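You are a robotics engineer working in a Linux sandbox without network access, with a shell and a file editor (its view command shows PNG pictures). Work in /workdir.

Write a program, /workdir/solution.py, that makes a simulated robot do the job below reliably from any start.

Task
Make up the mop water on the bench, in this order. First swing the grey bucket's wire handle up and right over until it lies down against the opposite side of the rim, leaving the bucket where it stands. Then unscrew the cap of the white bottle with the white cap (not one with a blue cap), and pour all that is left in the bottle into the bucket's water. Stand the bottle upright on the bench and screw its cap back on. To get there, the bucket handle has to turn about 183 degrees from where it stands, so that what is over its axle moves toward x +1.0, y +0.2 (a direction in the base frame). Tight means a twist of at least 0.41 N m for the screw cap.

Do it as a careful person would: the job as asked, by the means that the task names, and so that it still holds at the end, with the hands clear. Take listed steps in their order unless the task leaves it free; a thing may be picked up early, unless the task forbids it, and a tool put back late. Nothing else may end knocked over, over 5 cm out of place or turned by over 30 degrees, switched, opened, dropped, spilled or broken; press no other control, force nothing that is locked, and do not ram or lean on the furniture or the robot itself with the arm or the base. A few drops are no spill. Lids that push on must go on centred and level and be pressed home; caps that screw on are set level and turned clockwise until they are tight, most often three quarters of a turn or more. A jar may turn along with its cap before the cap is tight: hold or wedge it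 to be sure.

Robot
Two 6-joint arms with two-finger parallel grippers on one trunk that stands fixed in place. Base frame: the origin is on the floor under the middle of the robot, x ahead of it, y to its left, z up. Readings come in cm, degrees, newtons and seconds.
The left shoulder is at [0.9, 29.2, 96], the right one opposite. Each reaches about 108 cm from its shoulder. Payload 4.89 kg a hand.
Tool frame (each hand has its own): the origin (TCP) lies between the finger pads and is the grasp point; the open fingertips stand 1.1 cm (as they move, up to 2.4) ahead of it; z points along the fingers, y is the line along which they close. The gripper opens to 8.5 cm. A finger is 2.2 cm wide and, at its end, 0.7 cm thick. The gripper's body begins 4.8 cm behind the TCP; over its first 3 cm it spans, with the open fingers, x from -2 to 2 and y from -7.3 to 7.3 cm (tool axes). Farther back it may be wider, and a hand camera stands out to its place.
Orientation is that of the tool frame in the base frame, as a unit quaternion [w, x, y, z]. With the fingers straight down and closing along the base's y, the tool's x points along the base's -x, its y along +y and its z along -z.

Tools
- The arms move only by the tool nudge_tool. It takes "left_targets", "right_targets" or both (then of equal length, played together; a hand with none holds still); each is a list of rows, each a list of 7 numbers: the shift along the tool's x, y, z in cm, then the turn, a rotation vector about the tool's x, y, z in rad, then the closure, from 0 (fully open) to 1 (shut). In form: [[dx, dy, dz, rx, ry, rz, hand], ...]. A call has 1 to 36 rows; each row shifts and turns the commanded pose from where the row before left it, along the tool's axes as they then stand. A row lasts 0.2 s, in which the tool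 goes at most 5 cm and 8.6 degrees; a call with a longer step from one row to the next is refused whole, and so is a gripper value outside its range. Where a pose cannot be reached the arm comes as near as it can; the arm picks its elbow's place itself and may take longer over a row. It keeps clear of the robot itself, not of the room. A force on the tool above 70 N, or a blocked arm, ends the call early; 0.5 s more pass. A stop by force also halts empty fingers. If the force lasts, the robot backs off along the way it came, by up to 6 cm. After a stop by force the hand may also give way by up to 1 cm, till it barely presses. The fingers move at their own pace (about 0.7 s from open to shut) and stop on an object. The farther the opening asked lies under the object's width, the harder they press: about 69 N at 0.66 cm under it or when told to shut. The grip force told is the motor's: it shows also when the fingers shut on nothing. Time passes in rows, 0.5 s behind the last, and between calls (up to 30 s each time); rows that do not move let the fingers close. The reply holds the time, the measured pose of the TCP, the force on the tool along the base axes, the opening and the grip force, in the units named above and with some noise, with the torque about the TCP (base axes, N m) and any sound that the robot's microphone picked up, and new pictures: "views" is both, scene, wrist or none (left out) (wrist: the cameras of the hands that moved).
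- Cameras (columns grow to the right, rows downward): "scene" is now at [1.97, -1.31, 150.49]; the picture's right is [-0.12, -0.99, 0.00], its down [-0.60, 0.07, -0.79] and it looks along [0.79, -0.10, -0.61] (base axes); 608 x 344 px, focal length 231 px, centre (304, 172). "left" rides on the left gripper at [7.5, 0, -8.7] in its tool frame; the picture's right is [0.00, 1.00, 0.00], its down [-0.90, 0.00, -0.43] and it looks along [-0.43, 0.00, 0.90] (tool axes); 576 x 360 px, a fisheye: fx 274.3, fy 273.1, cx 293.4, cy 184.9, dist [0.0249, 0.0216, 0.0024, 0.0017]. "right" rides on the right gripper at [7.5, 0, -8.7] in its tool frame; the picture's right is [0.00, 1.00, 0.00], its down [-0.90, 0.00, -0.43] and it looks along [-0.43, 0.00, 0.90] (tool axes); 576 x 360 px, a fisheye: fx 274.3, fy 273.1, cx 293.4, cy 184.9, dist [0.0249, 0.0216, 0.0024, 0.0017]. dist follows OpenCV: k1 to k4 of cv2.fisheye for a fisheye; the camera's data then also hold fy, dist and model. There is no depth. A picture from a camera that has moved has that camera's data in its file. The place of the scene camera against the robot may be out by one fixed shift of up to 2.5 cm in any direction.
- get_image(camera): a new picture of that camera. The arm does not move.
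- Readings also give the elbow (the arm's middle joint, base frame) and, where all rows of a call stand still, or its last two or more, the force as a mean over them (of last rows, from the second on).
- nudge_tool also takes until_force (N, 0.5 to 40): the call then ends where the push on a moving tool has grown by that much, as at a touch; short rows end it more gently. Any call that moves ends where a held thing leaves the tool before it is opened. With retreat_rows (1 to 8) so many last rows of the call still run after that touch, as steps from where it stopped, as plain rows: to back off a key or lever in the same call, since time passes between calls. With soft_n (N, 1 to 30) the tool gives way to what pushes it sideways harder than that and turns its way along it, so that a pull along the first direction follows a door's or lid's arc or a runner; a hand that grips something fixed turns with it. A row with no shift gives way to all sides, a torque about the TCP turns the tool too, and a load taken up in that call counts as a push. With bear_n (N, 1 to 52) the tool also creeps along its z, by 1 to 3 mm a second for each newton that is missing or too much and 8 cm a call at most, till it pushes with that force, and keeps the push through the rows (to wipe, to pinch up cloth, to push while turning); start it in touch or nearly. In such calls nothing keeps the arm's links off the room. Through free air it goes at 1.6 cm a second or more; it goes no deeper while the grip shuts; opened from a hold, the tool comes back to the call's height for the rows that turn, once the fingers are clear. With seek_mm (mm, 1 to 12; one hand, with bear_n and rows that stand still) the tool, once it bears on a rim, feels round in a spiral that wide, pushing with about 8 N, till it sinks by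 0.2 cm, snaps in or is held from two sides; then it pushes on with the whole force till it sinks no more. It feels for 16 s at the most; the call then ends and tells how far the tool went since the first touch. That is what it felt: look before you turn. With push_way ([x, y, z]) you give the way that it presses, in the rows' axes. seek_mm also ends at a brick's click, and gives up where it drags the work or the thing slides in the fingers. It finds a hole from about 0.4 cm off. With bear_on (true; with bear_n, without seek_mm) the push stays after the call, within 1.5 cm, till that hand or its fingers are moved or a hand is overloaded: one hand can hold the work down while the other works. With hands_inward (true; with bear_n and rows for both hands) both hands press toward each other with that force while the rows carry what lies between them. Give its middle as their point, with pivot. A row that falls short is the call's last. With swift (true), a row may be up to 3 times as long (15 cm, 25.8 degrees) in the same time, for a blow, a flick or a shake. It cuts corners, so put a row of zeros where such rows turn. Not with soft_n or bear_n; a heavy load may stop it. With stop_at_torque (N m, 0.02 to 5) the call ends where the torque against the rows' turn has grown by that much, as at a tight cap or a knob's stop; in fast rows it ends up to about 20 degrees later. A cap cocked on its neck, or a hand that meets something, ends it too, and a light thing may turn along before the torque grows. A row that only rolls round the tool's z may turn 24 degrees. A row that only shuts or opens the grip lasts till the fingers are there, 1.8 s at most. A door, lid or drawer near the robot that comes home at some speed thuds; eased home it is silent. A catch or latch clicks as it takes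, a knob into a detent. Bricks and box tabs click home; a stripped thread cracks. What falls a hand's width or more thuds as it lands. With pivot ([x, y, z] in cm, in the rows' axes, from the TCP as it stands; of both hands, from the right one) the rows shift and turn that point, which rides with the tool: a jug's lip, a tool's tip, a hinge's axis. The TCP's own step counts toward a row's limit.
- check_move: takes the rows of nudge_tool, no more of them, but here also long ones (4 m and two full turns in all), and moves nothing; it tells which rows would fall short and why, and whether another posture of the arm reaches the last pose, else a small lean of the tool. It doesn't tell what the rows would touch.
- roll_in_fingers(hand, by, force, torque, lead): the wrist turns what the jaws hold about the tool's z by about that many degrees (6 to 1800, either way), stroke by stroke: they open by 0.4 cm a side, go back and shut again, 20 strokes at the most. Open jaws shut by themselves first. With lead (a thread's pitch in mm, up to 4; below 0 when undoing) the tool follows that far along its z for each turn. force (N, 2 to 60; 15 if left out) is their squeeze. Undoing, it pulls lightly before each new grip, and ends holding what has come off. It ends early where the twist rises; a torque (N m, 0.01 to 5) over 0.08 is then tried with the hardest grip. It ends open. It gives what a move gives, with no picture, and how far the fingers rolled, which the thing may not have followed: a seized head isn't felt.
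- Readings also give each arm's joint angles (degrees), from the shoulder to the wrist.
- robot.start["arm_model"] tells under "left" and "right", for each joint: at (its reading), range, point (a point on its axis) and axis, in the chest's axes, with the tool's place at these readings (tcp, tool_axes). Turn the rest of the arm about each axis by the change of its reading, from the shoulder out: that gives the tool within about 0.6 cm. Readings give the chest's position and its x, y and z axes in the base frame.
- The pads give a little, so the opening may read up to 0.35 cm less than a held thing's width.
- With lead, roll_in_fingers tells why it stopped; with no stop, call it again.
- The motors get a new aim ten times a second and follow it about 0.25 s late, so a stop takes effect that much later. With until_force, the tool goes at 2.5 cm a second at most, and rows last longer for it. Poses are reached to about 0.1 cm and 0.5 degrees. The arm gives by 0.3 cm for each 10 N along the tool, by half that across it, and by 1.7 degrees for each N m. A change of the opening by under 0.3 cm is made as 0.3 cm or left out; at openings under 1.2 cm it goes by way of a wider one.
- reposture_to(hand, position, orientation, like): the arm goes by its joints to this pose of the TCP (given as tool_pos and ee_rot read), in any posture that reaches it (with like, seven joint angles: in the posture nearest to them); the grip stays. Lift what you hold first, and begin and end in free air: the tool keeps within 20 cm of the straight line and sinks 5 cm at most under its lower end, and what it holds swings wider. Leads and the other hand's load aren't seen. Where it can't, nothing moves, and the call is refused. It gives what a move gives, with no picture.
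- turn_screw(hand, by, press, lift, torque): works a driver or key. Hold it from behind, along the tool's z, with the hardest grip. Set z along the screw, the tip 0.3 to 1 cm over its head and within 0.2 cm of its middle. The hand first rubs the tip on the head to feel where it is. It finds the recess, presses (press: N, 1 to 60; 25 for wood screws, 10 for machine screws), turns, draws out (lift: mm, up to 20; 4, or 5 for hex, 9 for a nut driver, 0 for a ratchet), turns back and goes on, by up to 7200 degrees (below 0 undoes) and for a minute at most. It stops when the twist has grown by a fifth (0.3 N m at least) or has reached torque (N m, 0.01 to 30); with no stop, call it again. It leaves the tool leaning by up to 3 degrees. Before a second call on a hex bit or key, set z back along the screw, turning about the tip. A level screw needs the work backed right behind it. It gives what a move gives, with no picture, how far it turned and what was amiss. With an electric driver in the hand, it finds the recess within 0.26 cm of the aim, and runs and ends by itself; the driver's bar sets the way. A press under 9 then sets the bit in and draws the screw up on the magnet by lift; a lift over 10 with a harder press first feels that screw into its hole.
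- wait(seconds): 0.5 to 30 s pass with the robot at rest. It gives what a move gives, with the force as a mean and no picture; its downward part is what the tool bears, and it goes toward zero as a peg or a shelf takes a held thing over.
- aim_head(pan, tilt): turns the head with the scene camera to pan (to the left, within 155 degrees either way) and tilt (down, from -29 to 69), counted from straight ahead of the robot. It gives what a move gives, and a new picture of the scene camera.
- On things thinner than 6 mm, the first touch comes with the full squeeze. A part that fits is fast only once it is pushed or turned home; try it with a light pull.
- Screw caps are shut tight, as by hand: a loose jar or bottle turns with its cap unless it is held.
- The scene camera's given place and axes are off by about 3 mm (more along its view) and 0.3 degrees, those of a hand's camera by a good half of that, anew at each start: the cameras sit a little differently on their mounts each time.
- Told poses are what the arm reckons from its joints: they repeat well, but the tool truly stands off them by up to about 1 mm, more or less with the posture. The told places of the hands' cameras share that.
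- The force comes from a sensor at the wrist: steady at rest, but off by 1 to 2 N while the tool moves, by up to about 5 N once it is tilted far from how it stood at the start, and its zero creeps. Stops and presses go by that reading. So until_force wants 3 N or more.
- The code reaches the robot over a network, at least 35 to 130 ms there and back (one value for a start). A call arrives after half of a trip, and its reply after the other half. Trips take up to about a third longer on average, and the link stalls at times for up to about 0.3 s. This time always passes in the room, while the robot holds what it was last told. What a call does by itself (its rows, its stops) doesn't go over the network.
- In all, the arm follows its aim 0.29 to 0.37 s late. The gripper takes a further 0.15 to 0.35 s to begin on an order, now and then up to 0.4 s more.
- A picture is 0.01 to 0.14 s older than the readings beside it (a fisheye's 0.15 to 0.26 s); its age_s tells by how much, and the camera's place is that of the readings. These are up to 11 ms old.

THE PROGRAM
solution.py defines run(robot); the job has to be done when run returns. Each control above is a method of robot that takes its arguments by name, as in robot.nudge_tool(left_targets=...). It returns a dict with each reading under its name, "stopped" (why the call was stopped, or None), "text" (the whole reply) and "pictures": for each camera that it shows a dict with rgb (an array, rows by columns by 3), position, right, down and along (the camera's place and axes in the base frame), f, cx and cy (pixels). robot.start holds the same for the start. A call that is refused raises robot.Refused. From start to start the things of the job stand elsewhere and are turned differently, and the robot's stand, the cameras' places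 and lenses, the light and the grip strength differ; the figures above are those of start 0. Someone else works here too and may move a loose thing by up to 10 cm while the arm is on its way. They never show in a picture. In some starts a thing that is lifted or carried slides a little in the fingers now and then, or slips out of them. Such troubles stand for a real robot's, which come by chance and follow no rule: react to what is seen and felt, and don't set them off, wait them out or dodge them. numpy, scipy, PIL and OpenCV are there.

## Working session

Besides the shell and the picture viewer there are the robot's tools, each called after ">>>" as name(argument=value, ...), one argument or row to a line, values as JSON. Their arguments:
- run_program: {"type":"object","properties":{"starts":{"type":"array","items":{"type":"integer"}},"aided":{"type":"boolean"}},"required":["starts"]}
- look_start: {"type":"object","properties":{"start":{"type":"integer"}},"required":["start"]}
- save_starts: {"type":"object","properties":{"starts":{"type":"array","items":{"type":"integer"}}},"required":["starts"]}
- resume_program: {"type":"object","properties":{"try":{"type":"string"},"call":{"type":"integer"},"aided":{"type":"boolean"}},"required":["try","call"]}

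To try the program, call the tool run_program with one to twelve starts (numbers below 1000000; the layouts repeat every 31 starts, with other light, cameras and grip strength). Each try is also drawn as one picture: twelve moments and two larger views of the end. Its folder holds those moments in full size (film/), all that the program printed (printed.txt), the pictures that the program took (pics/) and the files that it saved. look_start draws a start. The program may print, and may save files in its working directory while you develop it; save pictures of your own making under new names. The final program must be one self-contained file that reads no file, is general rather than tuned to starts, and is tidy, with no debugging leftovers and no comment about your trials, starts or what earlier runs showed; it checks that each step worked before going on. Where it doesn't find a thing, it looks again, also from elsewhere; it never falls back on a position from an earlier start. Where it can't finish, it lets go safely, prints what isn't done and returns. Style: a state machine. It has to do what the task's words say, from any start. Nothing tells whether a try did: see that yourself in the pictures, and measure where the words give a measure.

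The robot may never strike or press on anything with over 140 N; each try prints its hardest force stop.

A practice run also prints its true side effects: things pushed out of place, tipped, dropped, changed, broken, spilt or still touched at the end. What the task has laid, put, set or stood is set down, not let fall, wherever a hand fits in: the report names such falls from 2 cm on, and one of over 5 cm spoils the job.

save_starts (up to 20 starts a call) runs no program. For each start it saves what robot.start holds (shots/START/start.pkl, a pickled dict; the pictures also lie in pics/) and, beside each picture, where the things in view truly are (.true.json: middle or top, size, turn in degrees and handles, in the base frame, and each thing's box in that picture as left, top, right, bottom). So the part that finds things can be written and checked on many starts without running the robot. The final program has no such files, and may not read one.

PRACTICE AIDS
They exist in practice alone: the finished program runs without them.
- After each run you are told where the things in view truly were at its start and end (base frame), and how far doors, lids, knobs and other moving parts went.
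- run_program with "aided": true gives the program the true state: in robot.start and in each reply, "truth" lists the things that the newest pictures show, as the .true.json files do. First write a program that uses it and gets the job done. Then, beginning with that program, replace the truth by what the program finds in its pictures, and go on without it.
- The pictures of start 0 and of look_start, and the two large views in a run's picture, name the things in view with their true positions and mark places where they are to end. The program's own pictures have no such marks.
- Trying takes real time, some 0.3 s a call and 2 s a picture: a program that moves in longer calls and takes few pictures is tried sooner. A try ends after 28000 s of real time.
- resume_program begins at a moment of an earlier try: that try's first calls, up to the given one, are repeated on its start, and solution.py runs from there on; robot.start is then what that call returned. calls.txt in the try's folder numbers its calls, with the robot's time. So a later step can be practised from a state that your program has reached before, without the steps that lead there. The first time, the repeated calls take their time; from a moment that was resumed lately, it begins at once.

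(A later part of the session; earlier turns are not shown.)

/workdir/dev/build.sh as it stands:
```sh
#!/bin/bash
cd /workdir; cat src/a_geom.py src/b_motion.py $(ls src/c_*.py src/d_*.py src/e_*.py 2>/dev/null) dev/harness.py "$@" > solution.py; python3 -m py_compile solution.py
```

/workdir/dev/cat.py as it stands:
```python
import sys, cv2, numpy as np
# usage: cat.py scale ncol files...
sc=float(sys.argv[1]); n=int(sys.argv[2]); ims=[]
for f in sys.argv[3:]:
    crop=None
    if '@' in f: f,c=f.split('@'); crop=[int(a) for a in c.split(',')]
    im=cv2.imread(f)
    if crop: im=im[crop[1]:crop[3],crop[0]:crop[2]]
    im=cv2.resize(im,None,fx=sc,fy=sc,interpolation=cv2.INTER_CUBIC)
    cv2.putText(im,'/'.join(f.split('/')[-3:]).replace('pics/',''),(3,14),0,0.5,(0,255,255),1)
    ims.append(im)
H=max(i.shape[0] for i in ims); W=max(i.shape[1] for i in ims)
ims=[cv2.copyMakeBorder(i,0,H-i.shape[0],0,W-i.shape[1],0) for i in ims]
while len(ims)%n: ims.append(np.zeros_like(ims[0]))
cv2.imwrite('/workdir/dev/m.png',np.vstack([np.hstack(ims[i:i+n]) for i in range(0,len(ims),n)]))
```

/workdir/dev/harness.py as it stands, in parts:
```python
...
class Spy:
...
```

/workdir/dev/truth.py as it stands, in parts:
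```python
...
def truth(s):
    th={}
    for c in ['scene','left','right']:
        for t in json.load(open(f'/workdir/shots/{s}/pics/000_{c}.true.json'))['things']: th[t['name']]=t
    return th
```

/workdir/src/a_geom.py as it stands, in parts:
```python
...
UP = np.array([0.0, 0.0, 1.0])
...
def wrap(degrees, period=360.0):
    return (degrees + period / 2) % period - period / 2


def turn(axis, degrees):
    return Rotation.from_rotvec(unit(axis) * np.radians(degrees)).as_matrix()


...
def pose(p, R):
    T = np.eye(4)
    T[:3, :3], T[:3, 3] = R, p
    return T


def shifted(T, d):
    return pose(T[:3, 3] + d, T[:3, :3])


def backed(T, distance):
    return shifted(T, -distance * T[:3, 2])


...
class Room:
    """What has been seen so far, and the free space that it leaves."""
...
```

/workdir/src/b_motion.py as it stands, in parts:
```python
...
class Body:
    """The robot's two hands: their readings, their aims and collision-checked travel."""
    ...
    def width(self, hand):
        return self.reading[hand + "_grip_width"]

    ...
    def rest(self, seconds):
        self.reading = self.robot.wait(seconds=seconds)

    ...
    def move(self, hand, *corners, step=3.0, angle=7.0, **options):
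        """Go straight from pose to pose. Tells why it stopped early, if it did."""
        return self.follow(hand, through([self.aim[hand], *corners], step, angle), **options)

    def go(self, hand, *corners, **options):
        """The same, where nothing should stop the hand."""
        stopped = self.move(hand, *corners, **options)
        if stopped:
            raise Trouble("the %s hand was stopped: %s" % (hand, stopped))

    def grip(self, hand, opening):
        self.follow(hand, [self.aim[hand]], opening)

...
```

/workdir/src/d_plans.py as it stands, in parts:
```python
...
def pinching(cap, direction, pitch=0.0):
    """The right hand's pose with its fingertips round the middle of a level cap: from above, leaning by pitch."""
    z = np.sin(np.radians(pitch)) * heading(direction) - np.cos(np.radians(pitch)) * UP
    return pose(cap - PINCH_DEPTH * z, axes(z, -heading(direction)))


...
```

```bash
cd /workdir && cat > dev/brief.sh <<'E'
#!/bin/bash
for d in "$@"; do echo "### $d"; grep -v '^   #' $d/printed.txt | grep -v '^ *$' | sed -e 's/np.float64//g; s/array//g; s/\(\.[0-9][0-9]\)[0-9]*/\1/g; s/  */ /g; s/===== /\n/; s/ > find_/ /; s/ > / /' | tr '\n' '~' | sed -e 's/~~/\n/g; s/~/ /g' | cut -c1-${W:-330}; echo; done
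E
chmod +x dev/brief.sh; dev/brief.sh runs/020_start170 runs/020_start168 runs/020_start171
```

```text
### runs/020_start170
 survey  bucket (([62.48, 18.54, 85.58]), (0.56))  edge 47.73  bottle (([ 55.19, -29.66, 85.58]), (25.5), (0.54))
find_handle  handle ((348.0), (10.5), (0.14))  handle ((348.0), (10.5), (0.22))  handle ((348.0), (6.0), (0.33))
swing_handle  plan_swing ('right', 37, -55, -1)  settle 1 (([62.32, 18.84, 86.38]), (0.44))  settle 5 (([62.32, 18.44, 85.81]), (0.52))  handle ((345.0), (3.0), (0.61))
survey  bucket (([62.6 , 18.42, 85.58]), (0.53))  edge 47.84  bottle (([ 55.24, -29.68, 85.58]), (25.5), (0.59))
find_handle  handle ((166.5), (3.0), (0.58))
find_bottle  bottle (([ 55.19, -29.39, 85.58]), (21.0), (0.52))  plan_hold None
shift_bottle  bottle (([ 55.22, -29.29, 85.58]), (25.5), (0.60))  bottle (([ 60.42, -22.32, 85.58]), (45.0), (0.12))
find_bottle  bottle (([ 76.53, -31.28, 85.58]), (4.5), (0.11))
search_bottle  bottle (([78.05, 9.72, 85.58]), (-4.5), (0.14))  bottle (([ 87.25, -48.7 , 85.58]), (30.0), (-0.01))  bottle (([48.13, 19.45, 85.58]), (75.0), (0.19))  bottle (([77.86, 51.67, 85.58]), (19.5), (-0.09)) search_bottle: no standing bottle with a white cap is in sight
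recover
find_bottle  bottle (([ 59.33, -23.7 , 85.58]), (39.0), (0.04))
search_bottle  bottle (([78.15, 9.49, 85.58]), (-4.5), (0.08))  bottle (([ 89.58, -22.47, 85.58]), (49.5), (-0.07))  bottle (([48.1 , 19.47, 85.58]), (79.5), (0.11))  bottle (([82.67, 33.36, 85.58]), (66.0), (0.02)) search_bottle: no standing bottle with a white cap is in sight
recover
find_bottle  bottle (([ 59.36, -23.61, 85.58]), (45.0), (0.04))
search_bottle  bottle (([77.53, 9.64, 85.58]), (4.5), (0.11))  bottle (([ 56.66, -40.72, 85.58]), (15.0), (0.04))  bottle (([85.89, -7.63, 85.58]), (25.5), (0.25))  bottle (([70.41, 53.41, 85.58]), (30.0), (-0.05)) search_bottle: no standing bottle with a white cap is in sight
recover
find_bottle  bottle (([ 59.35, -23.57, 85.58]), (39.0), (0.02))
search_bottle  bottle (([48.1 , 8.45, 85.58]), (45.0), (-0.07))  bottle (([ 84.1 , -25.92, 85.58]), (0.0), (0.02))  bottle (([85.74, -7.41, 85.58]), (70.5), (0.25))  bottle (([59.35, 26.84, 85.58]), (75.0), (0.07)) search_bottle: no standing bottle with a white cap is in sight
recover
give_up Not done: pouring the bottle out; screwing the cap back on 

### runs/020_start168
 survey  bucket (([56.36, 22.38, 85.95]), (0.59))  edge 42.61  bottle (([ 60.46, -28.07, 85.95]), (49.5), (0.45))
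find_handle  handle ((193.5), (1.5), (0.48))
swing_handle  plan_swing ('left', 45, -30, 1)  settle 1 (([56.92, 21.44, 85.73]), (0.49))  settle 3 (([56.36, 22.38, 86.02]), (0.55))  handle ((193.5), (3.0), (0.58))
survey  bucket (([56.36, 22.34, 86. ]), (0.59))  edge 42.61  bottle (([ 60.42, -28.06, 86. ]), (49.5), (0.51))
find_handle  handle ((193.5), (1.5), (0.55))
swing_handle  plan_swing ('left', 45, -30, -1)  settle 1 (([56.36, 22.24, 86. ]), (0.54))  settle 3 (([56.43, 22.27, 86. ]), (0.57))  handle ((193.5), (1.5), (0.38))
survey  bucket (([56.48, 22.34, 86. ]), (0.58))  edge 42.73  bottle (([ 60.48, -28.06, 86. ]), (49.5), (0.49))
find_handle  handle ((193.5), (3.0), (0.54))
swing_handle  plan_swing ('left', 45, -30, -1)  settle 1 (([56.41, 22.24, 86.07]), (0.53))  settle 3 (([56.48, 22.27, 86. ]), (0.56))  handle ((195.0), (3.0), (0.40))
survey  bucket (([56.58, 22.34, 86. ]), (0.59))  edge 42.83  bottle (([ 60.43, -28.11, 86. ]), (49.5), (0.49))
find_handle  handle ((15.0), (73.5), (0.07))  handle ((13.5), (10.5), (0.19))  handle ((18.0), (9.0), (0.38))
find_bottle  bottle (([ 60.55, -28.19, 86. ]), (49.5), (0.64))  plan_hold None
shift_bottle  bottle (([ 60.55, -28.19, 86. ]), (49.5), (0.53))  bottle (([ 59.83, -13.66, 86. ]), (-4.5), (0.53))  plan_hold -4.5
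hold_bottle  bottle (([ 59.83, -13.66, 86. ]), (0.0), (0.70))
unscrew_cap  bottle (([ 59.83, -13.59, 86. ]), (0.0), (0.70))  felt 107.51
lift_bottle  held_bottle (([50.32, -4.71, 89.83]), (0.23))
pour
stand_bottle  held_bottle (([ 54.26, 22.91, 117.33]), (0.24))  held_bottle (([ 59.12, -13.66, 86.12]), (0.23))
seat_cap  bottle (([ 59.67, -13.67, 86.02]), (4.5), (0.52))
tighten_cap  felt 107.54
finish  bottle (([ 59.7 , -13.58, 86.02]), (4.5), (0.67)) The mop water is made up. 

### runs/020_start171
 survey  bucket (([67.92, 3.7 , 85.7 ]), (0.63))  edge 52.42  bottle (([ 65.44, -23.86, 85.7 ]), (55.5), (0.61))
find_handle  handle ((202.5), (3.0), (0.61))
swing_handle  plan_swing ('left', 45, -45, 1)  settle 1 (([69.21, 2.25, 85.7 ]), (0.42))  settle 3 (([67.85, 3.77, 85.92]), (0.53))  handle ((204.0), (3.0), (0.59))
survey  bucket (([68.04, 3.7 , 85.74]), (0.63))  edge 52.28  bottle (([ 65.44, -23.86, 85.74]), (55.5), (0.64))
find_handle  handle ((10.5), (27.0), (-0.00))  handle ((6.0), (24.0), (0.05))  handle ((22.5), (10.5), (0.24))
find_bottle  bottle (([ 65.28, -23.77, 85.74]), (49.5), (0.68))  plan_hold None
shift_bottle  bottle (([ 65.32, -23.71, 85.74]), (55.5), (0.65))  bottle (([ 62.66, -29.26, 85.74]), (66.0), (0.70))  plan_hold None
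shift_bottle  bottle (([ 62.66, -29.29, 85.74]), (75.0), (0.65))  bottle (([ 63.29, -32.26, 85.74]), (-9.0), (0.65))  plan_hold -9.0
hold_bottle  bottle (([ 63.39, -32.19, 85.74]), (0.0), (0.71))
unscrew_cap  bottle (([ 63.32, -32.26, 85.74]), (-4.5), (0.68))  felt 107.49
lift_bottle  held_bottle (([ 52.55, -19.67, 89.95]), (0.25))
pour
stand_bottle  held_bottle (([ 67.36, 5.11, 117.34]), (0.32))  held_bottle (([ 63.06, -32.24, 85.97]), (0.25))
seat_cap  bottle (([ 62.94, -32.33, 86. ]), (0.0), (0.52))
tighten_cap  felt 107.51
finish  bottle (([ 62.91, -32.29, 86. ]), (0.0), (0.67)) The mop water is made up. 
```

View /workdir/runs/020_start170/film.png

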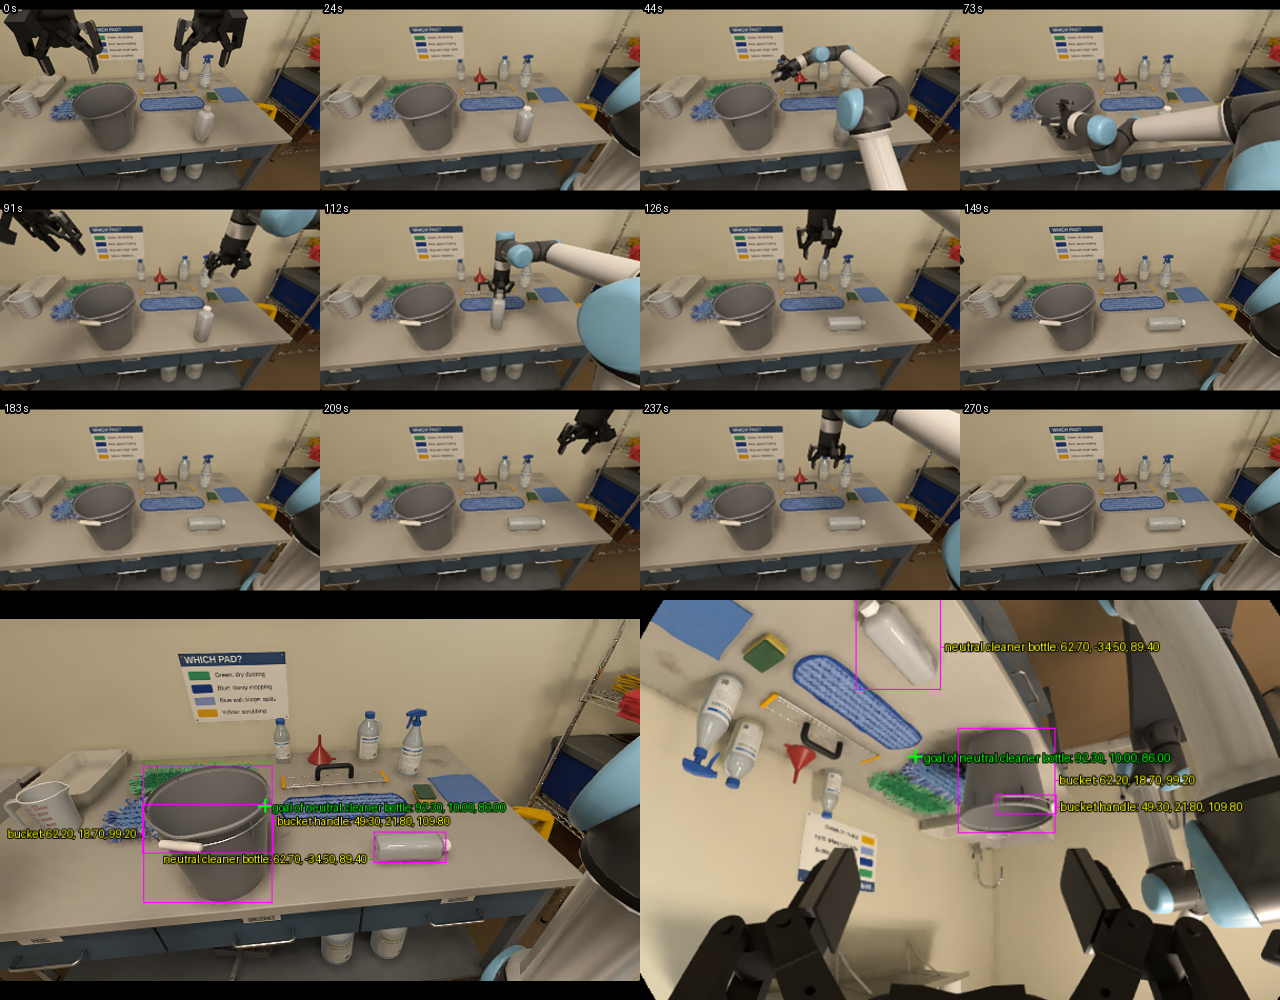

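```bash
cd /workdir && awk '/===== shift_bottle/,/===== search_bottle/' runs/020_start170/printed.txt | cut -c1-420 | head -24; ls runs/020_start170/film runs/020_start170/pics | tr '\n' ' ' | cut -c1-1500; echo; grep -A14 '===== swing' runs/020_start168/printed.txt | cut -c1-330 | grep -v '  >' | head -50
```

```text
===== shift_bottle
   #34 nudge  t=96.9 Lx13 p=[37.38,53.89,138.93] F=[0.4,1.1,-0.4] T=[-0.12,-0.01,-0.03] w=8.51 g=0.0 q=[-71,-9,0,62,20,59,-142]
   #35 nudge  t=98.4 Rx1 p=[51.53,-29.66,126.23] F=[0.4,0.3,-0.4] T=[-0.05,0.06,0.0] w=6.0 g=0.0 q=[-2,-10,0,85,86,90,-1]
   #36 nudge  t=99.9 Rx4 p=[55.19,-29.33,117.64] F=[0.0,0.2,0.0] T=[-0.03,0.01,0.01] w=6.0 g=0.0 q=[-1,0,0,85,85,90,-14]
   #38 get_i {'camera': 'right'} t=None
  > find_bottle (array([ 55.22, -29.29,  85.58]), np.float64(25.5), np.float64(0.6080353469096144))
   #39 nudge  t=103.1 Rx5 p=[55.2,-29.25,111.65] F=[0.2,0.5,-0.5] T=[-0.06,0.04,0.02] w=6.0 g=0.1 q=[-1,0,0,94,94,90,-14]
   #40 nudge {'until_force': 6} t=105.4 Rx8 p=[55.2,-29.29,107.72] F=[0.3,0.3,0.0] T=[-0.04,0.04,0.01] w=6.0 g=0.0 q=[-1,0,0,99,100,90,-14]
   #41 nudge  t=106.9 Rx1 p=[55.2,-29.28,107.74] F=[0.1,0.6,0.3] T=[-0.05,0.04,0.01] w=3.4 g=63.7 q=[-1,0,0,99,100,90,-14]
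   #42 nudge  t=108.4 Rx4 p=[55.19,-29.28,109.18] F=[-0.1,0.3,-2.1] T=[-0.04,-0.01,-0.02] w=3.36 g=63.8 q=[-1,0,0,97,98,90,-14]
   #43 nudge  t=112.3 Rx16 p=[64.85,-17.52,109.17] F=[-0.3,-0.2,-2.3] T=[0.03,-0.04,0.0] w=3.36 g=63.7 q=[10,18,0,76,95,90,23]
   #44 nudge {'until_force': 5} t=114.4 Rx10 p=[64.89,-17.53,107.7] F=[0.0,0.3,-2.1] T=[-0.05,0.02,0.01] w=3.36 g=63.3 q=[10,18,0,78,96,90,24] STOP: stopped in row 8 (right hand): the force on the tool changed by as much as was asked; the commanded pose now lies on the row's line, as far along as the tool got || 
   #45 nudge  t=115.7 Rx1 p=[64.9,-17.54,107.69] F=[-0.1,0.0,-1.2] T=[0.01,0.0,0.0] w=6.04 g=0.1 q=[10,18,0,78,97,90,24]
   #46 nudge  t=117.8 Rx7 p=[64.82,-17.52,117.73] F=[-0.1,0.2,-0.5] T=[-0.03,0.0,-0.01] w=6.04 g=0.1 q=[10,18,0,63,82,90,24] || heard: thud
   #48 get_i {'camera': 'right'} t=None
  > find_bottle (array([ 60.42, -22.32,  85.58]), np.float64(45.0), np.float64(0.12659756727920676))
===== find_bottle
   #49 nudge  t=120.8 Rx4 p=[61.22,-17.75,126.22] F=[0.3,0.4,-1.0] T=[-0.05,0.04,-0.03] w=6.04 g=0.0 q=[12,9,0,66,86,92,11]
   #51 get_i {'camera': 'right'} t=None
  > find_bottle (array([ 76.53, -31.28,  85.58]), np.float64(4.5), np.float64(0.11650543548737183))
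===== search_bottle
runs/020_start170/film: 00_0s.png 01_24s.png 02_44s.png 03_73s.png 04_91s.png 05_112s.png 06_126s.png 07_149s.png 08_183s.png 09_209s.png 10_237s.png 11_270s.png  runs/020_start170/pics: 000_left.json 000_left.png 000_right.json 000_right.png 000_scene.json 000_scene.png 003_left.json 003_left.png 007_right.json 007_right.png 012_right.json 012_right.png 018_left.json 018_left.png 024_right.json 024_right.png 037_left.json 037_left.png 041_right.json 041_right.png 045_right.json 045_right.png 051_right.json 051_right.png 064_right.json 064_right.png 067_right.json 067_right.png 072_right.json 072_right.png 076_right.json 076_right.png 081_right.json 081_right.png 086_left.json 086_left.png 087_scene.json 087_scene.png 088_left.json 088_left.png 089_right.json 089_right.png 096_right.json 096_right.png 100_right.json 100_right.png 105_right.json 105_right.png 109_right.json 109_right.png 114_left.json 114_left.png 115_scene.json 115_scene.png 116_left.json 116_left.png 117_right.json 117_right.png 124_right.json 124_right.png 128_right.json 128_right.png 132_right.json 132_right.png 137_right.json 137_right.png 142_left.json 142_left.png 143_scene.json 143_scene.png 144_left.json 144_left.png 145_right.json 145_right.png 151_right.json 151_right.png 156_right.json 156_right.png 160_right.json 160_right.png 165_right.json 165_right.png 169_left.json 169_left.png 170_scene.json 170_scene.png 171_left.json 171_left.png 172_right.json 172_right.png 

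===== swing_handle
   #7 nudge  t=12.8 Rx13 p=[37.36,-53.95,138.85] F=[0.0,1.2,-1.0] T=[0.03,-0.08,0.05] w=8.53 g=0.0 q=[-71,-9,0,62,20,59,-142]
   #8 nudge  t=15.7 Lx11 p=[36.61,24.43,116.98] F=[0.6,1.1,4.2] T=[0.08,0.49,-0.12] w=8.53 g=0.0 q=[-21,-60,0,138,120,54,-97]
   #10 get_i {'camera': 'left'} t=None
   #11 nudge {'until_force': 6} t=23.7 Lx10 p=[42.96,21.34,111.5] F=[0.0,1.4,3.2] T=[0.0,0.33,-0.11] w=8.53 g=0.1 q=[-3,-36,0,143,155,67,-82]
   #12 nudge {'until_force': 7} t=27.9 Lx11 p=[44.92,22.12,118.89] F=[-0.5,1.3,3.4] T=[0.01,0.37,-0.13] w=6.01 g=0.6 q=[-7,-33,0,124,125,63,-84] STOP: stopped in row 11 (left hand): the force on the tool changed by as much as was asked; the commanded pose now lies on the row's line, as far along as the tool got || 
   #13 nudge  t=29.6 Lx5 p=[41.15,24.79,124.17] F=[0.4,0.5,2.4] T=[0.04,0.21,-0.05] w=6.01 g=0.0 q=[-15,-41,0,117,106,59,-92]
   #14 nudge  t=31.0 Lx1 p=[41.15,24.78,124.18] F=[-0.1,0.7,2.5] T=[0.04,0.17,-0.03] w=8.5 g=0.1 q=[-15,-41,0,117,106,59,-92]
===== survey
   #15 nudge  t=33.7 Lx10 p=[45.84,19.43,139.2] F=[-0.2,0.8,0.6] T=[-0.1,0.0,-0.02] w=8.5 g=0.1 q=[8,-14,0,74,84,82,-17]
   #17 get_i {'camera': 'left'} t=None
--
===== swing_handle
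   #21 nudge  t=45.8 Rx13 p=[37.41,-53.86,138.86] F=[0.0,1.7,-0.7] T=[-0.03,-0.07,-0.01] w=8.53 g=0.0 q=[-71,-9,0,62,20,59,-142]
   #22 nudge  t=50.3 Lx19 p=[36.33,24.42,117.2] F=[0.1,1.3,4.1] T=[0.06,0.42,-0.1] w=8.5 g=0.1 q=[-21,-60,0,138,118,55,84]
   #24 get_i {'camera': 'left'} t=None
   #25 nudge {'until_force': 6} t=58.5 Lx10 p=[43.41,21.11,111.06] F=[-0.8,0.9,3.9] T=[0.07,0.33,-0.02] w=8.5 g=0.0 q=[-2,-34,0,143,156,68,98]
   #26 nudge {'until_force': 7} t=62.6 Lx11 p=[45.35,21.72,118.17] F=[-0.1,1.7,3.1] T=[-0.03,0.3,-0.12] w=5.9 g=0.5 q=[-5,-32,0,125,128,65,98] STOP: stopped in row 11 (left hand): the force on the tool changed by as much as was asked; the commanded pose now lies on the row's line, as far along as the tool got || 
   #27 nudge  t=64.2 Lx5 p=[41.43,24.37,123.26] F=[0.0,0.3,2.4] T=[0.08,0.22,0.01] w=5.9 g=0.1 q=[-14,-41,0,120,110,60,90]
   #28 nudge  t=65.7 Lx1 p=[41.43,24.37,123.27] F=[0.2,0.8,2.3] T=[0.02,0.23,-0.04] w=8.53 g=0.0 q=[-14,-41,0,120,110,60,90]
===== survey
   #29 nudge  t=70.2 Lx19 p=[45.56,19.4,139.22] F=[-0.5,1.1,2.6] T=[-0.1,0.08,-0.02] w=8.53 g=0.1 q=[8,-15,0,75,85,82,-17]
   #31 get_i {'camera': 'left'} t=None
--
===== swing_handle
   #35 nudge  t=82.3 Rx13 p=[37.23,-53.89,139.01] F=[0.1,1.6,-0.7] T=[-0.03,-0.07,0.01] w=8.53 g=0.1 q=[-72,-9,0,62,19,59,-143]
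   #36 nudge  t=86.8 Lx19 p=[36.79,24.47,116.93] F=[-0.2,1.6,3.5] T=[0.01,0.37,-0.11] w=8.53 g=0.1 q=[-21,-60,0,139,121,55,84]
   #38 get_i {'camera': 'left'} t=None
   #39 nudge {'until_force': 6} t=94.9 Lx10 p=[42.87,21.16,111.73] F=[-0.5,1.6,3.9] T=[0.03,0.38,-0.09] w=8.53 g=0.1 q=[-1,-36,0,143,157,70,100]
   #40 nudge {'until_force': 7} t=99.3 Lx11 p=[45.01,22.14,120.51] F=[0.1,1.2,1.8] T=[-0.06,0.22,-0.12] w=5.98 g=0.3 q=[-6,-32,0,120,121,65,99]
   #41 nudge {'until_force': 12} t=107.3 Lx19 p=[60.01,26.45,126.2] F=[-0.4,1.1,2.3] T=[0.06,-0.04,0.09] w=2.41 g=0.1 q=[-11,6,0,70,69,60,95]
   #42 nudge {'until_force': 12} t=115.3 Lx20 p=[68.02,27.93,111.73] F=[0.8,1.0,2.0] T=[0.07,-0.07,0.08] w=8.35 g=0.1 q=[-12,37,0,48,42,57,93]
   #43 nudge  t=117.2 Lx5 p=[71.23,32.41,116.06] F=[0.0,1.4,2.0] T=[-0.03,-0.11,0.13] w=8.35 g=0.0 q=[-14,47,0,23,26,60,90]
   #44 nudge  t=118.0 Lx1 p=[71.23,32.41,116.06] F=[-0.1,1.3,1.8] T=[-0.03,-0.11,0.13] w=8.35 g=0.0 q=[-14,47,0,23,26,60,90]
===== survey
```

```bash
cd /workdir && python3 dev/cat.py 1.0 2 runs/020_start170/film/05_112s.png runs/020_start170/pics/041_right.png runs/020_start170/pics/045_right.png runs/020_start170/pics/051_right.png runs/020_start170/pics/064_right.png runs/020_start170/pics/067_right.png; python3 -c "
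import cv2; print(cv2.imread('runs/020_start170/film/05_112s.png').shape)"; grep -n '#44' runs/020_start170/printed.txt; sed -n 38,52p runs/020_start170/calls.txt | cut -c1-250
```

```text
(400, 640, 3)
59:   #44 nudge {'until_force': 5} t=114.4 Rx10 p=[64.89,-17.53,107.7] F=[0.0,0.3,-2.1] T=[-0.05,0.02,0.01] w=3.36 g=63.3 q=[10,18,0,78,96,90,24] STOP: stopped in row 8 (right hand): the force on the tool changed by as much as was asked; the commanded pose now lies on the row's line, as far along as the tool got || 
38 101.1 s get_image
39 103.1 s nudge_tool
40 105.4 s nudge_tool
41 106.9 s nudge_tool
42 108.4 s nudge_tool
43 112.3 s nudge_tool
44 114.4 s nudge_tool
45 115.7 s nudge_tool
46 117.8 s nudge_tool
47 118.9 s wait
48 119.0 s get_image
49 120.8 s nudge_tool
50 121.9 s wait
51 122.0 s get_image
52 123.3 s nudge_tool
```

View /workdir/dev/m.png

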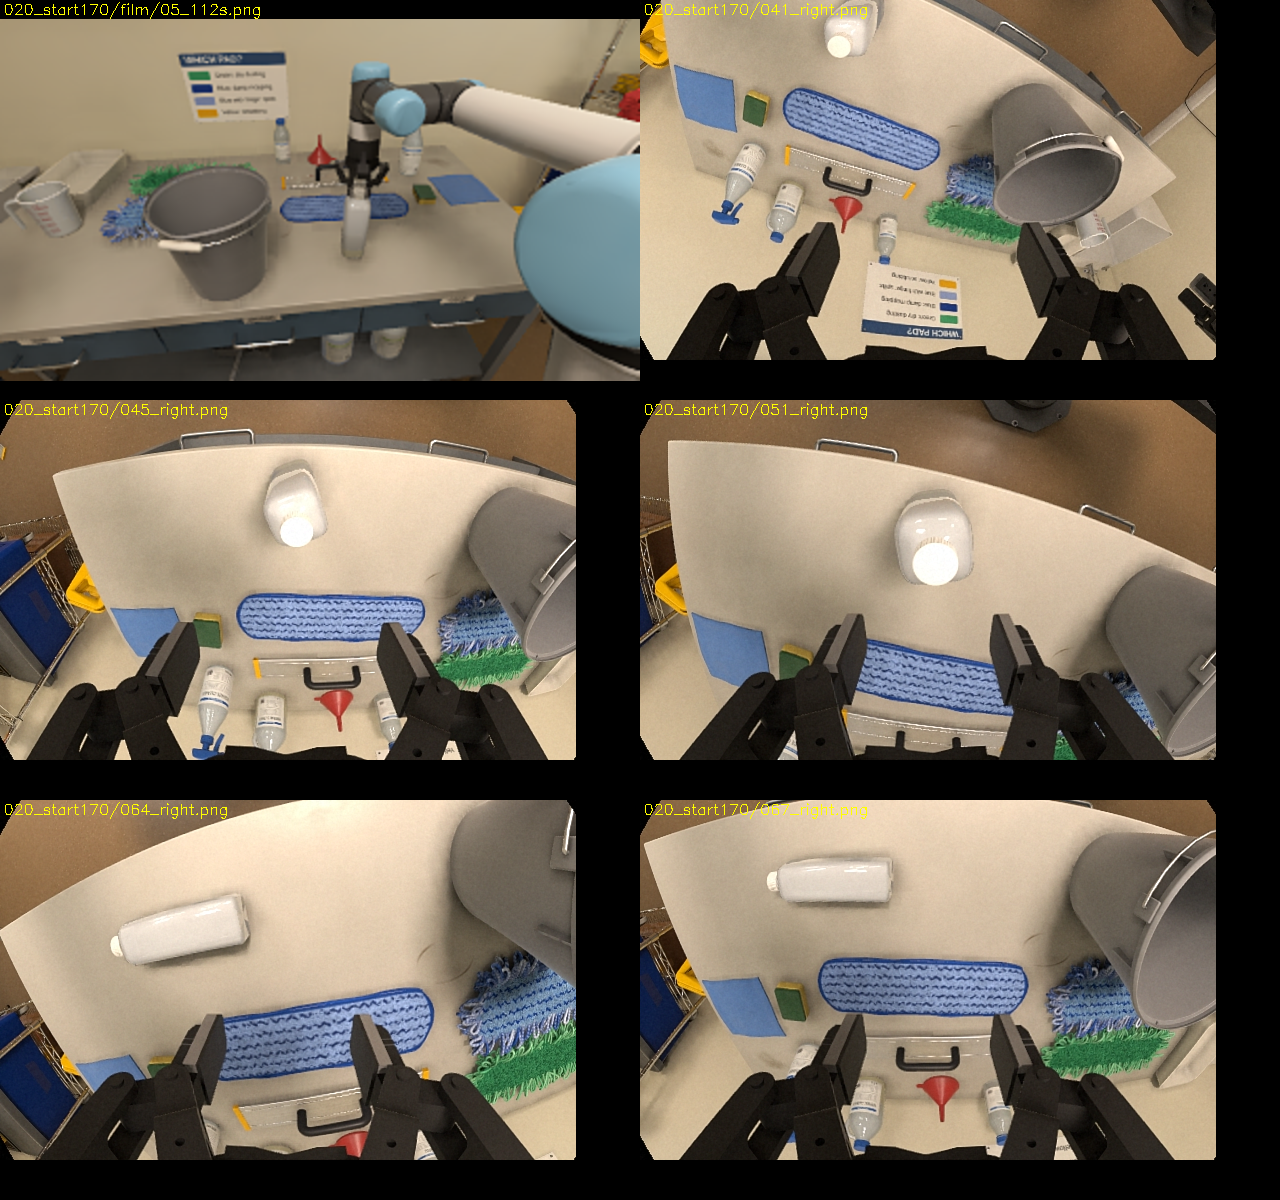

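```bash
cd /workdir && cat > dev/e9.py <<'E'
def run(robot):
    r=Spy(robot); b=Body(r,Room()); b.opening['right']=0
    def see():
        r.get_image(camera='scene')
    see(); r.get_image(camera='right')
    b.grip('right',6.0); see(); r.get_image(camera='right'); b.rest(1); see()
    for k in range(3):
        b.go('right',backed(b.aim['right'],1.5),step=1.5); see()
    print(' '*3000)
E
dev/build.sh dev/e9.py
```

```text
(no output)
```

>>> resume_program(
  try="020_start170",
  call=44,
  aided=true,
)

```text
start 170: the program ran to its end; ended at 121 s after 13 calls; force stops 0; side effects: none; picture: runs/021_start170/film.png
truly, at the start (base frame, cm): bucket handle middle [75.2, 15.6, 109.8], turned to 93.0 degrees (shut 93.0, open -93.0); neutral cleaner bottle middle [55.0, -28.9, 96.6], turned -160.0 degrees; bucket middle [62.3, 18.7, 99.2], turned 77.0 degrees; pad bench top top [92.3, 10.0, 86.0], turned -90.0 degrees; screw cap middle [55.0, -28.9, 106.6], turned -160.0 degrees
truly, at the end (base frame, cm): bucket handle middle [49.3, 21.8, 109.8], turned to -93.0 degrees (shut 93.0, open -93.0); neutral cleaner bottle middle [64.0, -19.8, 101.3], turned 174.0 degrees; bucket middle [62.2, 18.7, 99.2], turned 77.0 degrees; pad bench top top [92.3, 10.0, 86.0], turned -90.0 degrees; screw cap middle [64.4, -18.7, 111.2], turned 174.0 degrees; damp mop pad middle [88.0, -19.0, 86.5], its own corners [[81.9, 0.9, 86.5], [80.6, -38.5, 86.5], [94.1, -38.9, 86.5], [95.4, 0.4, 86.5]], 100% lying open
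truly, parts that move: bucket handle turns from 93 (shut) to -93 (open) degrees: 93 at the start, -93 to 93 on the way, -93 at the end; brush drawer slides from 0 (shut) to 400 (open) mm: 0 at the start, 0 to 0 on the way, 0 at the end; glove drawer slides from 0 (shut) to 400 (open) mm: 0 at the start, 0 to 0 on the way, 0 at the end
```

```bash
cd /workdir && cut -c1-300 runs/021_start170/printed.txt | head -20; ls runs/021_start170/pics | grep png; python3 dev/cat.py 1.0 2 $(ls runs/021_start170/pics/*right.png | tail -2) $(ls runs/021_start170/pics/*scene.png | tail -2)
```

```text
   #1 get_i {'camera': 'scene'} t=None H-93.0 bottle[64.8,-17.3,96.7] y174.0 t1 bucket[62.2,18.7,99.2] y77.0 t0 cap[64.8,-17.5,106.7] y174.0 t1
   #2 get_i {'camera': 'right'} t=None H-93.0 bottle[64.8,-17.3,96.7] y174.0 t1 bucket[62.2,18.7,99.2] y77.0 t0 cap[64.8,-17.5,106.7] y174.0 t1
   #3 nudge  t=115.9 Rx1 p=[64.89,-17.51,107.69] F=[0.0,0.4,-1.0] T=[-0.04,0.01,0.01] w=6.04 g=0.0 q=[10,18,0,78,97,90,24]
   #4 get_i {'camera': 'scene'} t=None H-93.0 bottle[64.2,-19.8,96.9] y174.0 t6 bucket[62.2,18.7,99.2] y77.0 t0 cap[64.5,-18.7,106.8] y174.0 t6
   #5 get_i {'camera': 'right'} t=None H-93.0 bottle[64.2,-19.8,96.9] y174.0 t6 bucket[62.2,18.7,99.2] y77.0 t0 cap[64.5,-18.7,106.8] y174.0 t6
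   #6 wait {'seconds': 1} t=117.7 Lx0 p=[37.45,53.89,138.93] F=[0.9,1.2,-0.9] T=[-0.19,0.03,-0.09] w=8.51 g=0.0 q=[-71,-9,0,61,20,59,-142] Rx0 p=[64.89,-17.51,107.69] F=[-0.1,0.2,-1.2] T=[-0.02,0.0,0.02] w=6.04 g=0.1 q=[10,18,0,78,97,90,24]
   #7 get_i {'camera': 'scene'} t=None H-93.0 bottle[64.2,-19.8,96.9] y174.0 t6 bucket[62.2,18.7,99.2] y77.0 t0 cap[64.5,-18.7,106.8] y174.0 t6
   #8 nudge  t=118.7 Rx1 p=[64.78,-17.51,109.12] F=[0.1,0.6,-2.6] T=[-0.04,0.0,-0.01] w=6.04 g=0.0 q=[10,18,0,76,95,90,24]
   #9 get_i {'camera': 'scene'} t=None H-93.0 bottle[64.0,-19.8,98.3] y174.0 t7 bucket[62.2,18.7,99.2] y77.0 t0 cap[64.4,-18.7,108.2] y174.0 t7
   #10 nudge  t=119.7 Rx1 p=[64.83,-17.49,110.59] F=[-0.6,0.6,-2.5] T=[-0.04,-0.09,-0.01] w=6.04 g=0.1 q=[10,18,0,74,92,90,24]
   #11 get_i {'camera': 'scene'} t=None H-93.0 bottle[64.0,-19.7,99.8] y174.0 t6 bucket[62.2,18.7,99.2] y77.0 t0 cap[64.4,-18.7,109.7] y174.0 t6
   #12 nudge  t=120.7 Rx1 p=[64.81,-17.51,112.12] F=[0.1,0.0,-2.6] T=[0.05,0.01,-0.01] w=6.04 g=0.1 q=[10,18,0,72,90,90,24]
   #13 get_i {'camera': 'scene'} t=None H-93.0 bottle[64.0,-19.7,101.3] y174.0 t7 bucket[62.2,18.7,99.2] y77.0 t0 cap[64.4,-18.7,111.2] y174.0 t7
                                                                                                                                                                                                                                                                                                            
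061_scene.png
062_right.png
064_scene.png
065_right.png
067_scene.png
069_scene.png
071_scene.png
073_scene.png
```

View /workdir/dev/m.png

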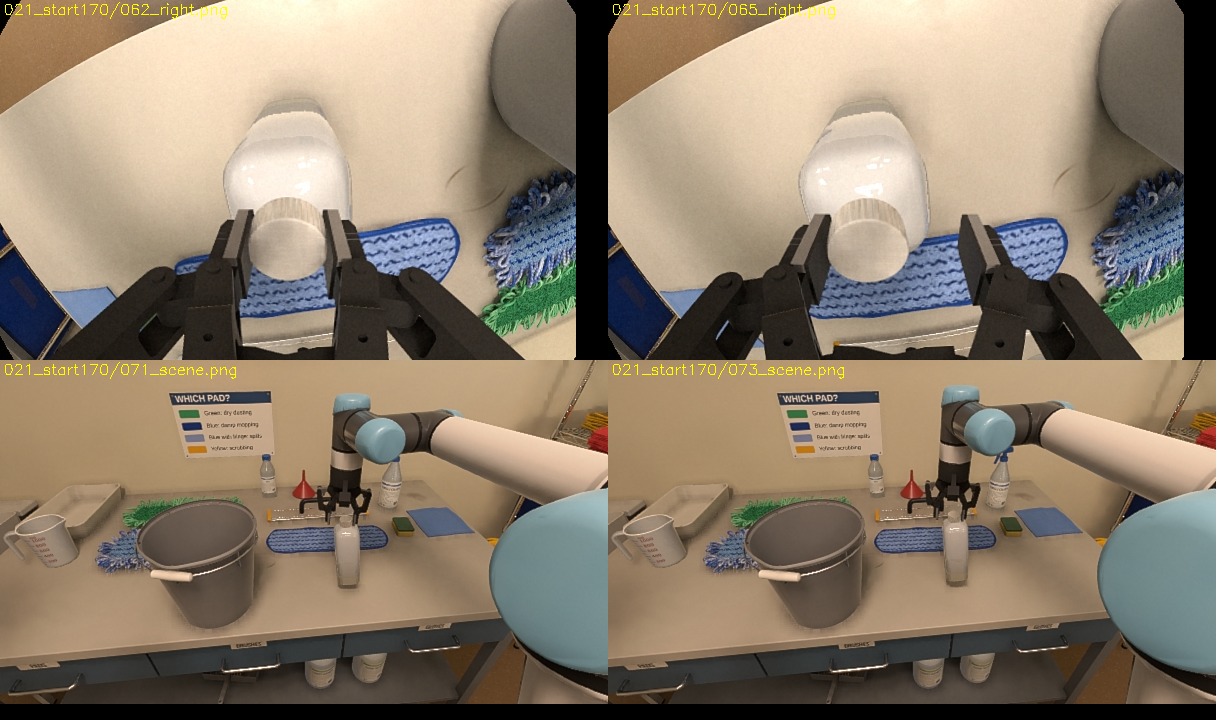

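```bash
cd /workdir && cat > dev/e9.py <<'E'
def run(robot):
    r=Spy(robot,verbose=False); b=Body(r,Room()); b.opening['right']=6.0
    def see():
        r.get_image(camera='scene'); t=r.truth['neutral cleaner bottle']; return np.array(t['centre']),t['tilt']
    R=b.aim['right'][:3,:3]; k=0
    for z,op,err in [(108.4,0,0.4),(108.4,0,-0.4),(108.1,0,0.4),(108.1,0,-0.4),(107.7,3.1,0.4),(107.7,3.1,-0.4),(108.4,0,0.4),(108.1,0,0.4),(107.9,0,0.4),(107.9,0,-0.4),(107.7,0,0.4),(107.7,0,-0.4),(107.4,0,0.4),(107.4,0,-0.4)]:
        c,t=see(); k+=1; s=1 if k%2 else -1
        T=pose([c[0]+0.2,c[1]-err,z],R); b.go('right',shifted(T,3*UP),T,step=1.5)
        b.grip('right',op); w0=b.width('right'); g=b.reading['right_grip_force']
        R=turn(UP,-38*s)@R; U=pose([c[0]+s*6,c[1]+s*6,z+1.5],R)
        b.go('right',shifted(T,1.5*UP),step=0.4); b.go('right',U,step=1,angle=4); w1=b.width('right')
        b.move('right',shifted(U,-3*UP),step=0.3,until_force=5); c1,t1=see()
        b.grip('right',6.0); c2,t2=see()
        print(z,op,err,'g',g,'w',w0,w1,'down',c1,t1,'open',c2-c1,t2,flush=True)
        if np.abs(c2-c1).max()>0.6: print('STUCK'); break
        b.go('right',backed(b.aim['right'],3),step=1.5)
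    print(' '*3000)
E
dev/build.sh dev/e9.py
```

```text
(no output)
```

>>> resume_program(
  try="020_start170",
  call=39,
  aided=true,
)

```text
start 170: the program crashed; ended at 122 s after 15 calls; force stops 0; side effects: flask neutral/cap is still touched; picture: runs/022_start170/film.png
truly, at the start (base frame, cm): bucket handle middle [75.2, 15.6, 109.8], turned to 93.0 degrees (shut 93.0, open -93.0); neutral cleaner bottle middle [55.0, -28.9, 96.6], turned -160.0 degrees; bucket middle [62.3, 18.7, 99.2], turned 77.0 degrees; pad bench top top [92.3, 10.0, 86.0], turned -90.0 degrees; screw cap middle [55.0, -28.9, 106.6], turned -160.0 degrees
truly, at the end (base frame, cm): bucket handle middle [49.3, 21.8, 109.8], turned to -93.0 degrees (shut 93.0, open -93.0); neutral cleaner bottle middle [56.2, -28.2, 96.8], turned -168.0 degrees; bucket middle [62.2, 18.7, 99.2], turned 77.0 degrees; screw cap middle [56.0, -28.9, 106.8], turned -168.0 degrees; damp mop pad middle [88.0, -19.0, 86.5], its own corners [[81.9, 0.9, 86.5], [80.6, -38.5, 86.5], [94.1, -38.9, 86.5], [95.4, 0.4, 86.5]], 100% lying open; glove drawer middle [69.0, -45.7, 71.9], slid to 0.0 (shut 0.0, open 40.0)
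truly, parts that move: bucket handle turns from 93 (shut) to -93 (open) degrees: 93 at the start, -93 to 93 on the way, -93 at the end; brush drawer slides from 0 (shut) to 400 (open) mm: 0 at the start, 0 to 0 on the way, 0 at the end; glove drawer slides from 0 (shut) to 400 (open) mm: 0 at the start, 0 to 0 on the way, 0 at the end
108.4 0 0.4 g 63.8 w 3.4 3.4 down [ 61.  -22.6  96.7] 1 open [ 0.1  0.2 -0.1] 0
Traceback (most recent call last):
  File "solution.py", line 1246, in run
    b.go('right',shifted(T,1.5*UP),step=0.4); b.go('right',U,step=1,angle=4); w1=b.width('right')
                                              ~~~~^^^^^^^^^^^^^^^^^^^^^^^^^^
  File "solution.py", line 320, in go
    raise Trouble("the %s hand was stopped: %s" % (hand, stopped))
<run_path>.Trouble: the right hand was stopped: stopped in row 10 (right hand): the held thing left the tool; the commanded pose is now the measured one
```

```bash
cd /workdir && cut -c1-200 runs/022_start170/printed.txt | head -20
```

```text
108.4 0 0.4 g 63.8 w 3.4 3.4 down [ 61.  -22.6  96.7] 1 open [ 0.1  0.2 -0.1] 0
Traceback (most recent call last):
  File "solution.py", line 1246, in run
    b.go('right',shifted(T,1.5*UP),step=0.4); b.go('right',U,step=1,angle=4); w1=b.width('right')
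                                              ~~~~^^^^^^^^^^^^^^^^^^^^^^^^^^
  File "solution.py", line 320, in go
    raise Trouble("the %s hand was stopped: %s" % (hand, stopped))
<run_path>.Trouble: the right hand was stopped: stopped in row 10 (right hand): the held thing left the tool; the commanded pose is now the measured one
```

```bash
cd /workdir && cat > dev/e9.py <<'E'
def run(robot):
    r=Spy(robot,verbose=False); b=Body(r,Room()); b.opening['right']=6.0
    def see():
        r.get_image(camera='scene'); t=r.truth['neutral cleaner bottle']; return np.array(t['centre']),t['tilt'],t['yaw']
    b.grip('right',8.5); k=0
    c,t,y=see(); R=pinching(c,wrap(y,90))[:3,:3]; T=pose([c[0],c[1],106],R)
    b.go('right',shifted(T,4*UP),T,step=1.5); print(b.move('right',shifted(T,-7*UP),step=0.25,until_force=4),b.pose('right')[:3,3]); r.get_image(camera='right')
    b.go('right',shifted(T,2*UP),step=1.5)
    for z,err,ye in [(103.2,0.4,5),(103.2,-0.4,-5),(103.6,0.4,8),(103.6,-0.4,-8),(102.8,0.5,0),(102.8,-0.5,0),(103.2,0.4,5),(103.2,-0.4,-5),(103.2,0.,12),(103.2,0,-12)]:
        c,t,y=see(); k+=1; s=1 if k%2 else -1
        R=pinching(c,wrap(y,90)+ye)[:3,:3]
        T=pose([c[0]+0.3,c[1]-err,z],R); b.go('right',pose([*T[:2,3],109.5],R),step=1.5); st=b.move('right',T,step=0.5,until_force=5)
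        b.grip('right',0); w0=b.width('right'); g=b.reading['right_grip_force']
        R=turn(UP,-38*s)@R; U=pose([c[0]+s*8,c[1]+s*8,z+0.8],R)
        b.go('right',shifted(T,0.8*UP),step=0.4); st2=b.move('right',U,step=1,angle=4); w1=b.width('right')
        b.move('right',shifted(b.aim['right'],-3*UP),step=0.3,until_force=5); c1,t1,_=see(); z1=b.pose('right')[2,3]
        b.grip('right',8.5); c2,t2,y2=see()
        print(z,err,ye,st,st2,'g',g,'w',w0,w1,'down',z1,c1-U[:3,3],t1,'open',c2-c1,t2,wrap(y2-y+38*s),flush=True)
        if np.abs(c2-c1).max()>0.6: print('STUCK'); break
        b.go('right',backed(b.aim['right'],6.5),step=1.5)
    print(' '*3000)
E
dev/build.sh dev/e9.py
```

```text
(no output)
```

>>> resume_program(
  try="020_start170",
  call=39,
  aided=true,
)

```text
start 170: the program ran to its end; ended at 271 s after 116 calls; force stops 0; side effects: none; picture: runs/023_start170/film.png
truly, at the start (base frame, cm): bucket handle middle [75.2, 15.6, 109.8], turned to 93.0 degrees (shut 93.0, open -93.0); neutral cleaner bottle middle [55.0, -28.9, 96.6], turned -160.0 degrees; bucket middle [62.3, 18.7, 99.2], turned 77.0 degrees; pad bench top top [92.3, 10.0, 86.0], turned -90.0 degrees; screw cap middle [55.0, -28.9, 106.6], turned -160.0 degrees
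truly, at the end (base frame, cm): bucket handle middle [49.3, 21.8, 109.8], turned to -93.0 degrees (shut 93.0, open -93.0); neutral cleaner bottle middle [52.8, -29.2, 96.6], turned -167.0 degrees; bucket middle [62.2, 18.7, 99.2], turned 77.0 degrees; screw cap middle [52.8, -29.2, 106.6], turned -167.0 degrees; damp mop pad middle [88.0, -19.0, 86.5], its own corners [[81.9, 0.9, 86.5], [80.6, -38.5, 86.5], [94.1, -38.9, 86.5], [95.4, 0.4, 86.5]], 100% lying open; glove drawer middle [69.0, -45.7, 71.9], slid to 0.0 (shut 0.0, open 40.0)
truly, parts that move: bucket handle turns from 93 (shut) to -93 (open) degrees: 93 at the start, -93 to 93 on the way, -93 at the end; glove drawer slides from 0 (shut) to 400 (open) mm: 0 at the start, 0 to 0 on the way, 0 at the end; brush drawer slides from 0 (shut) to 400 (open) mm: 0 at the start, 0 to 0 on the way, 0 at the end
```

```bash
cd /workdir && cut -c1-260 runs/023_start170/printed.txt | head -20; python3 dev/cat.py 1.0 2 $(ls runs/023_start170/pics/*right.png | tail -1) runs/023_start170/film/05*
```

```text
stopped in row 16 (right hand): the force on the tool changed by as much as was asked; the commanded pose now lies on the row's line, as far along as the tool got [ 55.   -28.94 102.65]
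103.2 0.4 5 None None g 62.7 w 6.76 6.76 down 104.13 [-1.   0.1 -7.3] 2 open [-0.1 -0.2 -0.1] 0 1.0
103.2 -0.4 -5 None None g 63.3 w 6.76 6.76 down 103.32 [-0.2 -0.2 -7.3] 1 open [ 0.1 -0.2 -0.1] 0 0.0
103.6 0.4 8 None None g 63.2 w 6.73 6.73 down 103.63 [-0.2  0.3 -7.7] 2 open [ 0.1  0.3 -0.1] 0 0.0
103.6 -0.4 -8 None None g 62.8 w 6.76 6.76 down 103.66 [-0.1 -0.3 -7.7] 2 open [ 0.1 -0.3 -0.1] 0 0.0
102.8 0.5 0 None None g 62.9 w 6.8 6.8 down 102.81 [-0.1  0.2 -6.9] 2 open [ 0.   0.3 -0.1] 0 0.0
102.8 -0.5 0 None None g 62.8 w 6.84 6.76 down 102.86 [ 0.  -0.1 -7. ] 1 open [ 0.  -0.1  0. ] 0 -4.0
103.2 0.4 5 None None g 62.4 w 6.76 6.69 down 103.24 [-0.3  0.2 -7.3] 1 open [ 0.1  0.1 -0.1] 0 -4.0
103.2 -0.4 -5 None None g 63.1 w 6.76 6.76 down 103.31 [ 0.  -0.1 -7.3] 2 open [ 0.  -0.3 -0.1] 0 0.0
103.2 0.0 12 None None g 63.1 w 6.69 6.69 down 103.27 [-0.2  0.  -7.4] 0 open [-0.1  0.   0. ] 0 0.0
103.2 0 -12 None None g 63.2 w 6.73 6.73 down 103.24 [-0.3  0.  -7.4] 0 open [0. 0. 0.] 0 0.0
                                                                                                                                                                                                                                                                    
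```

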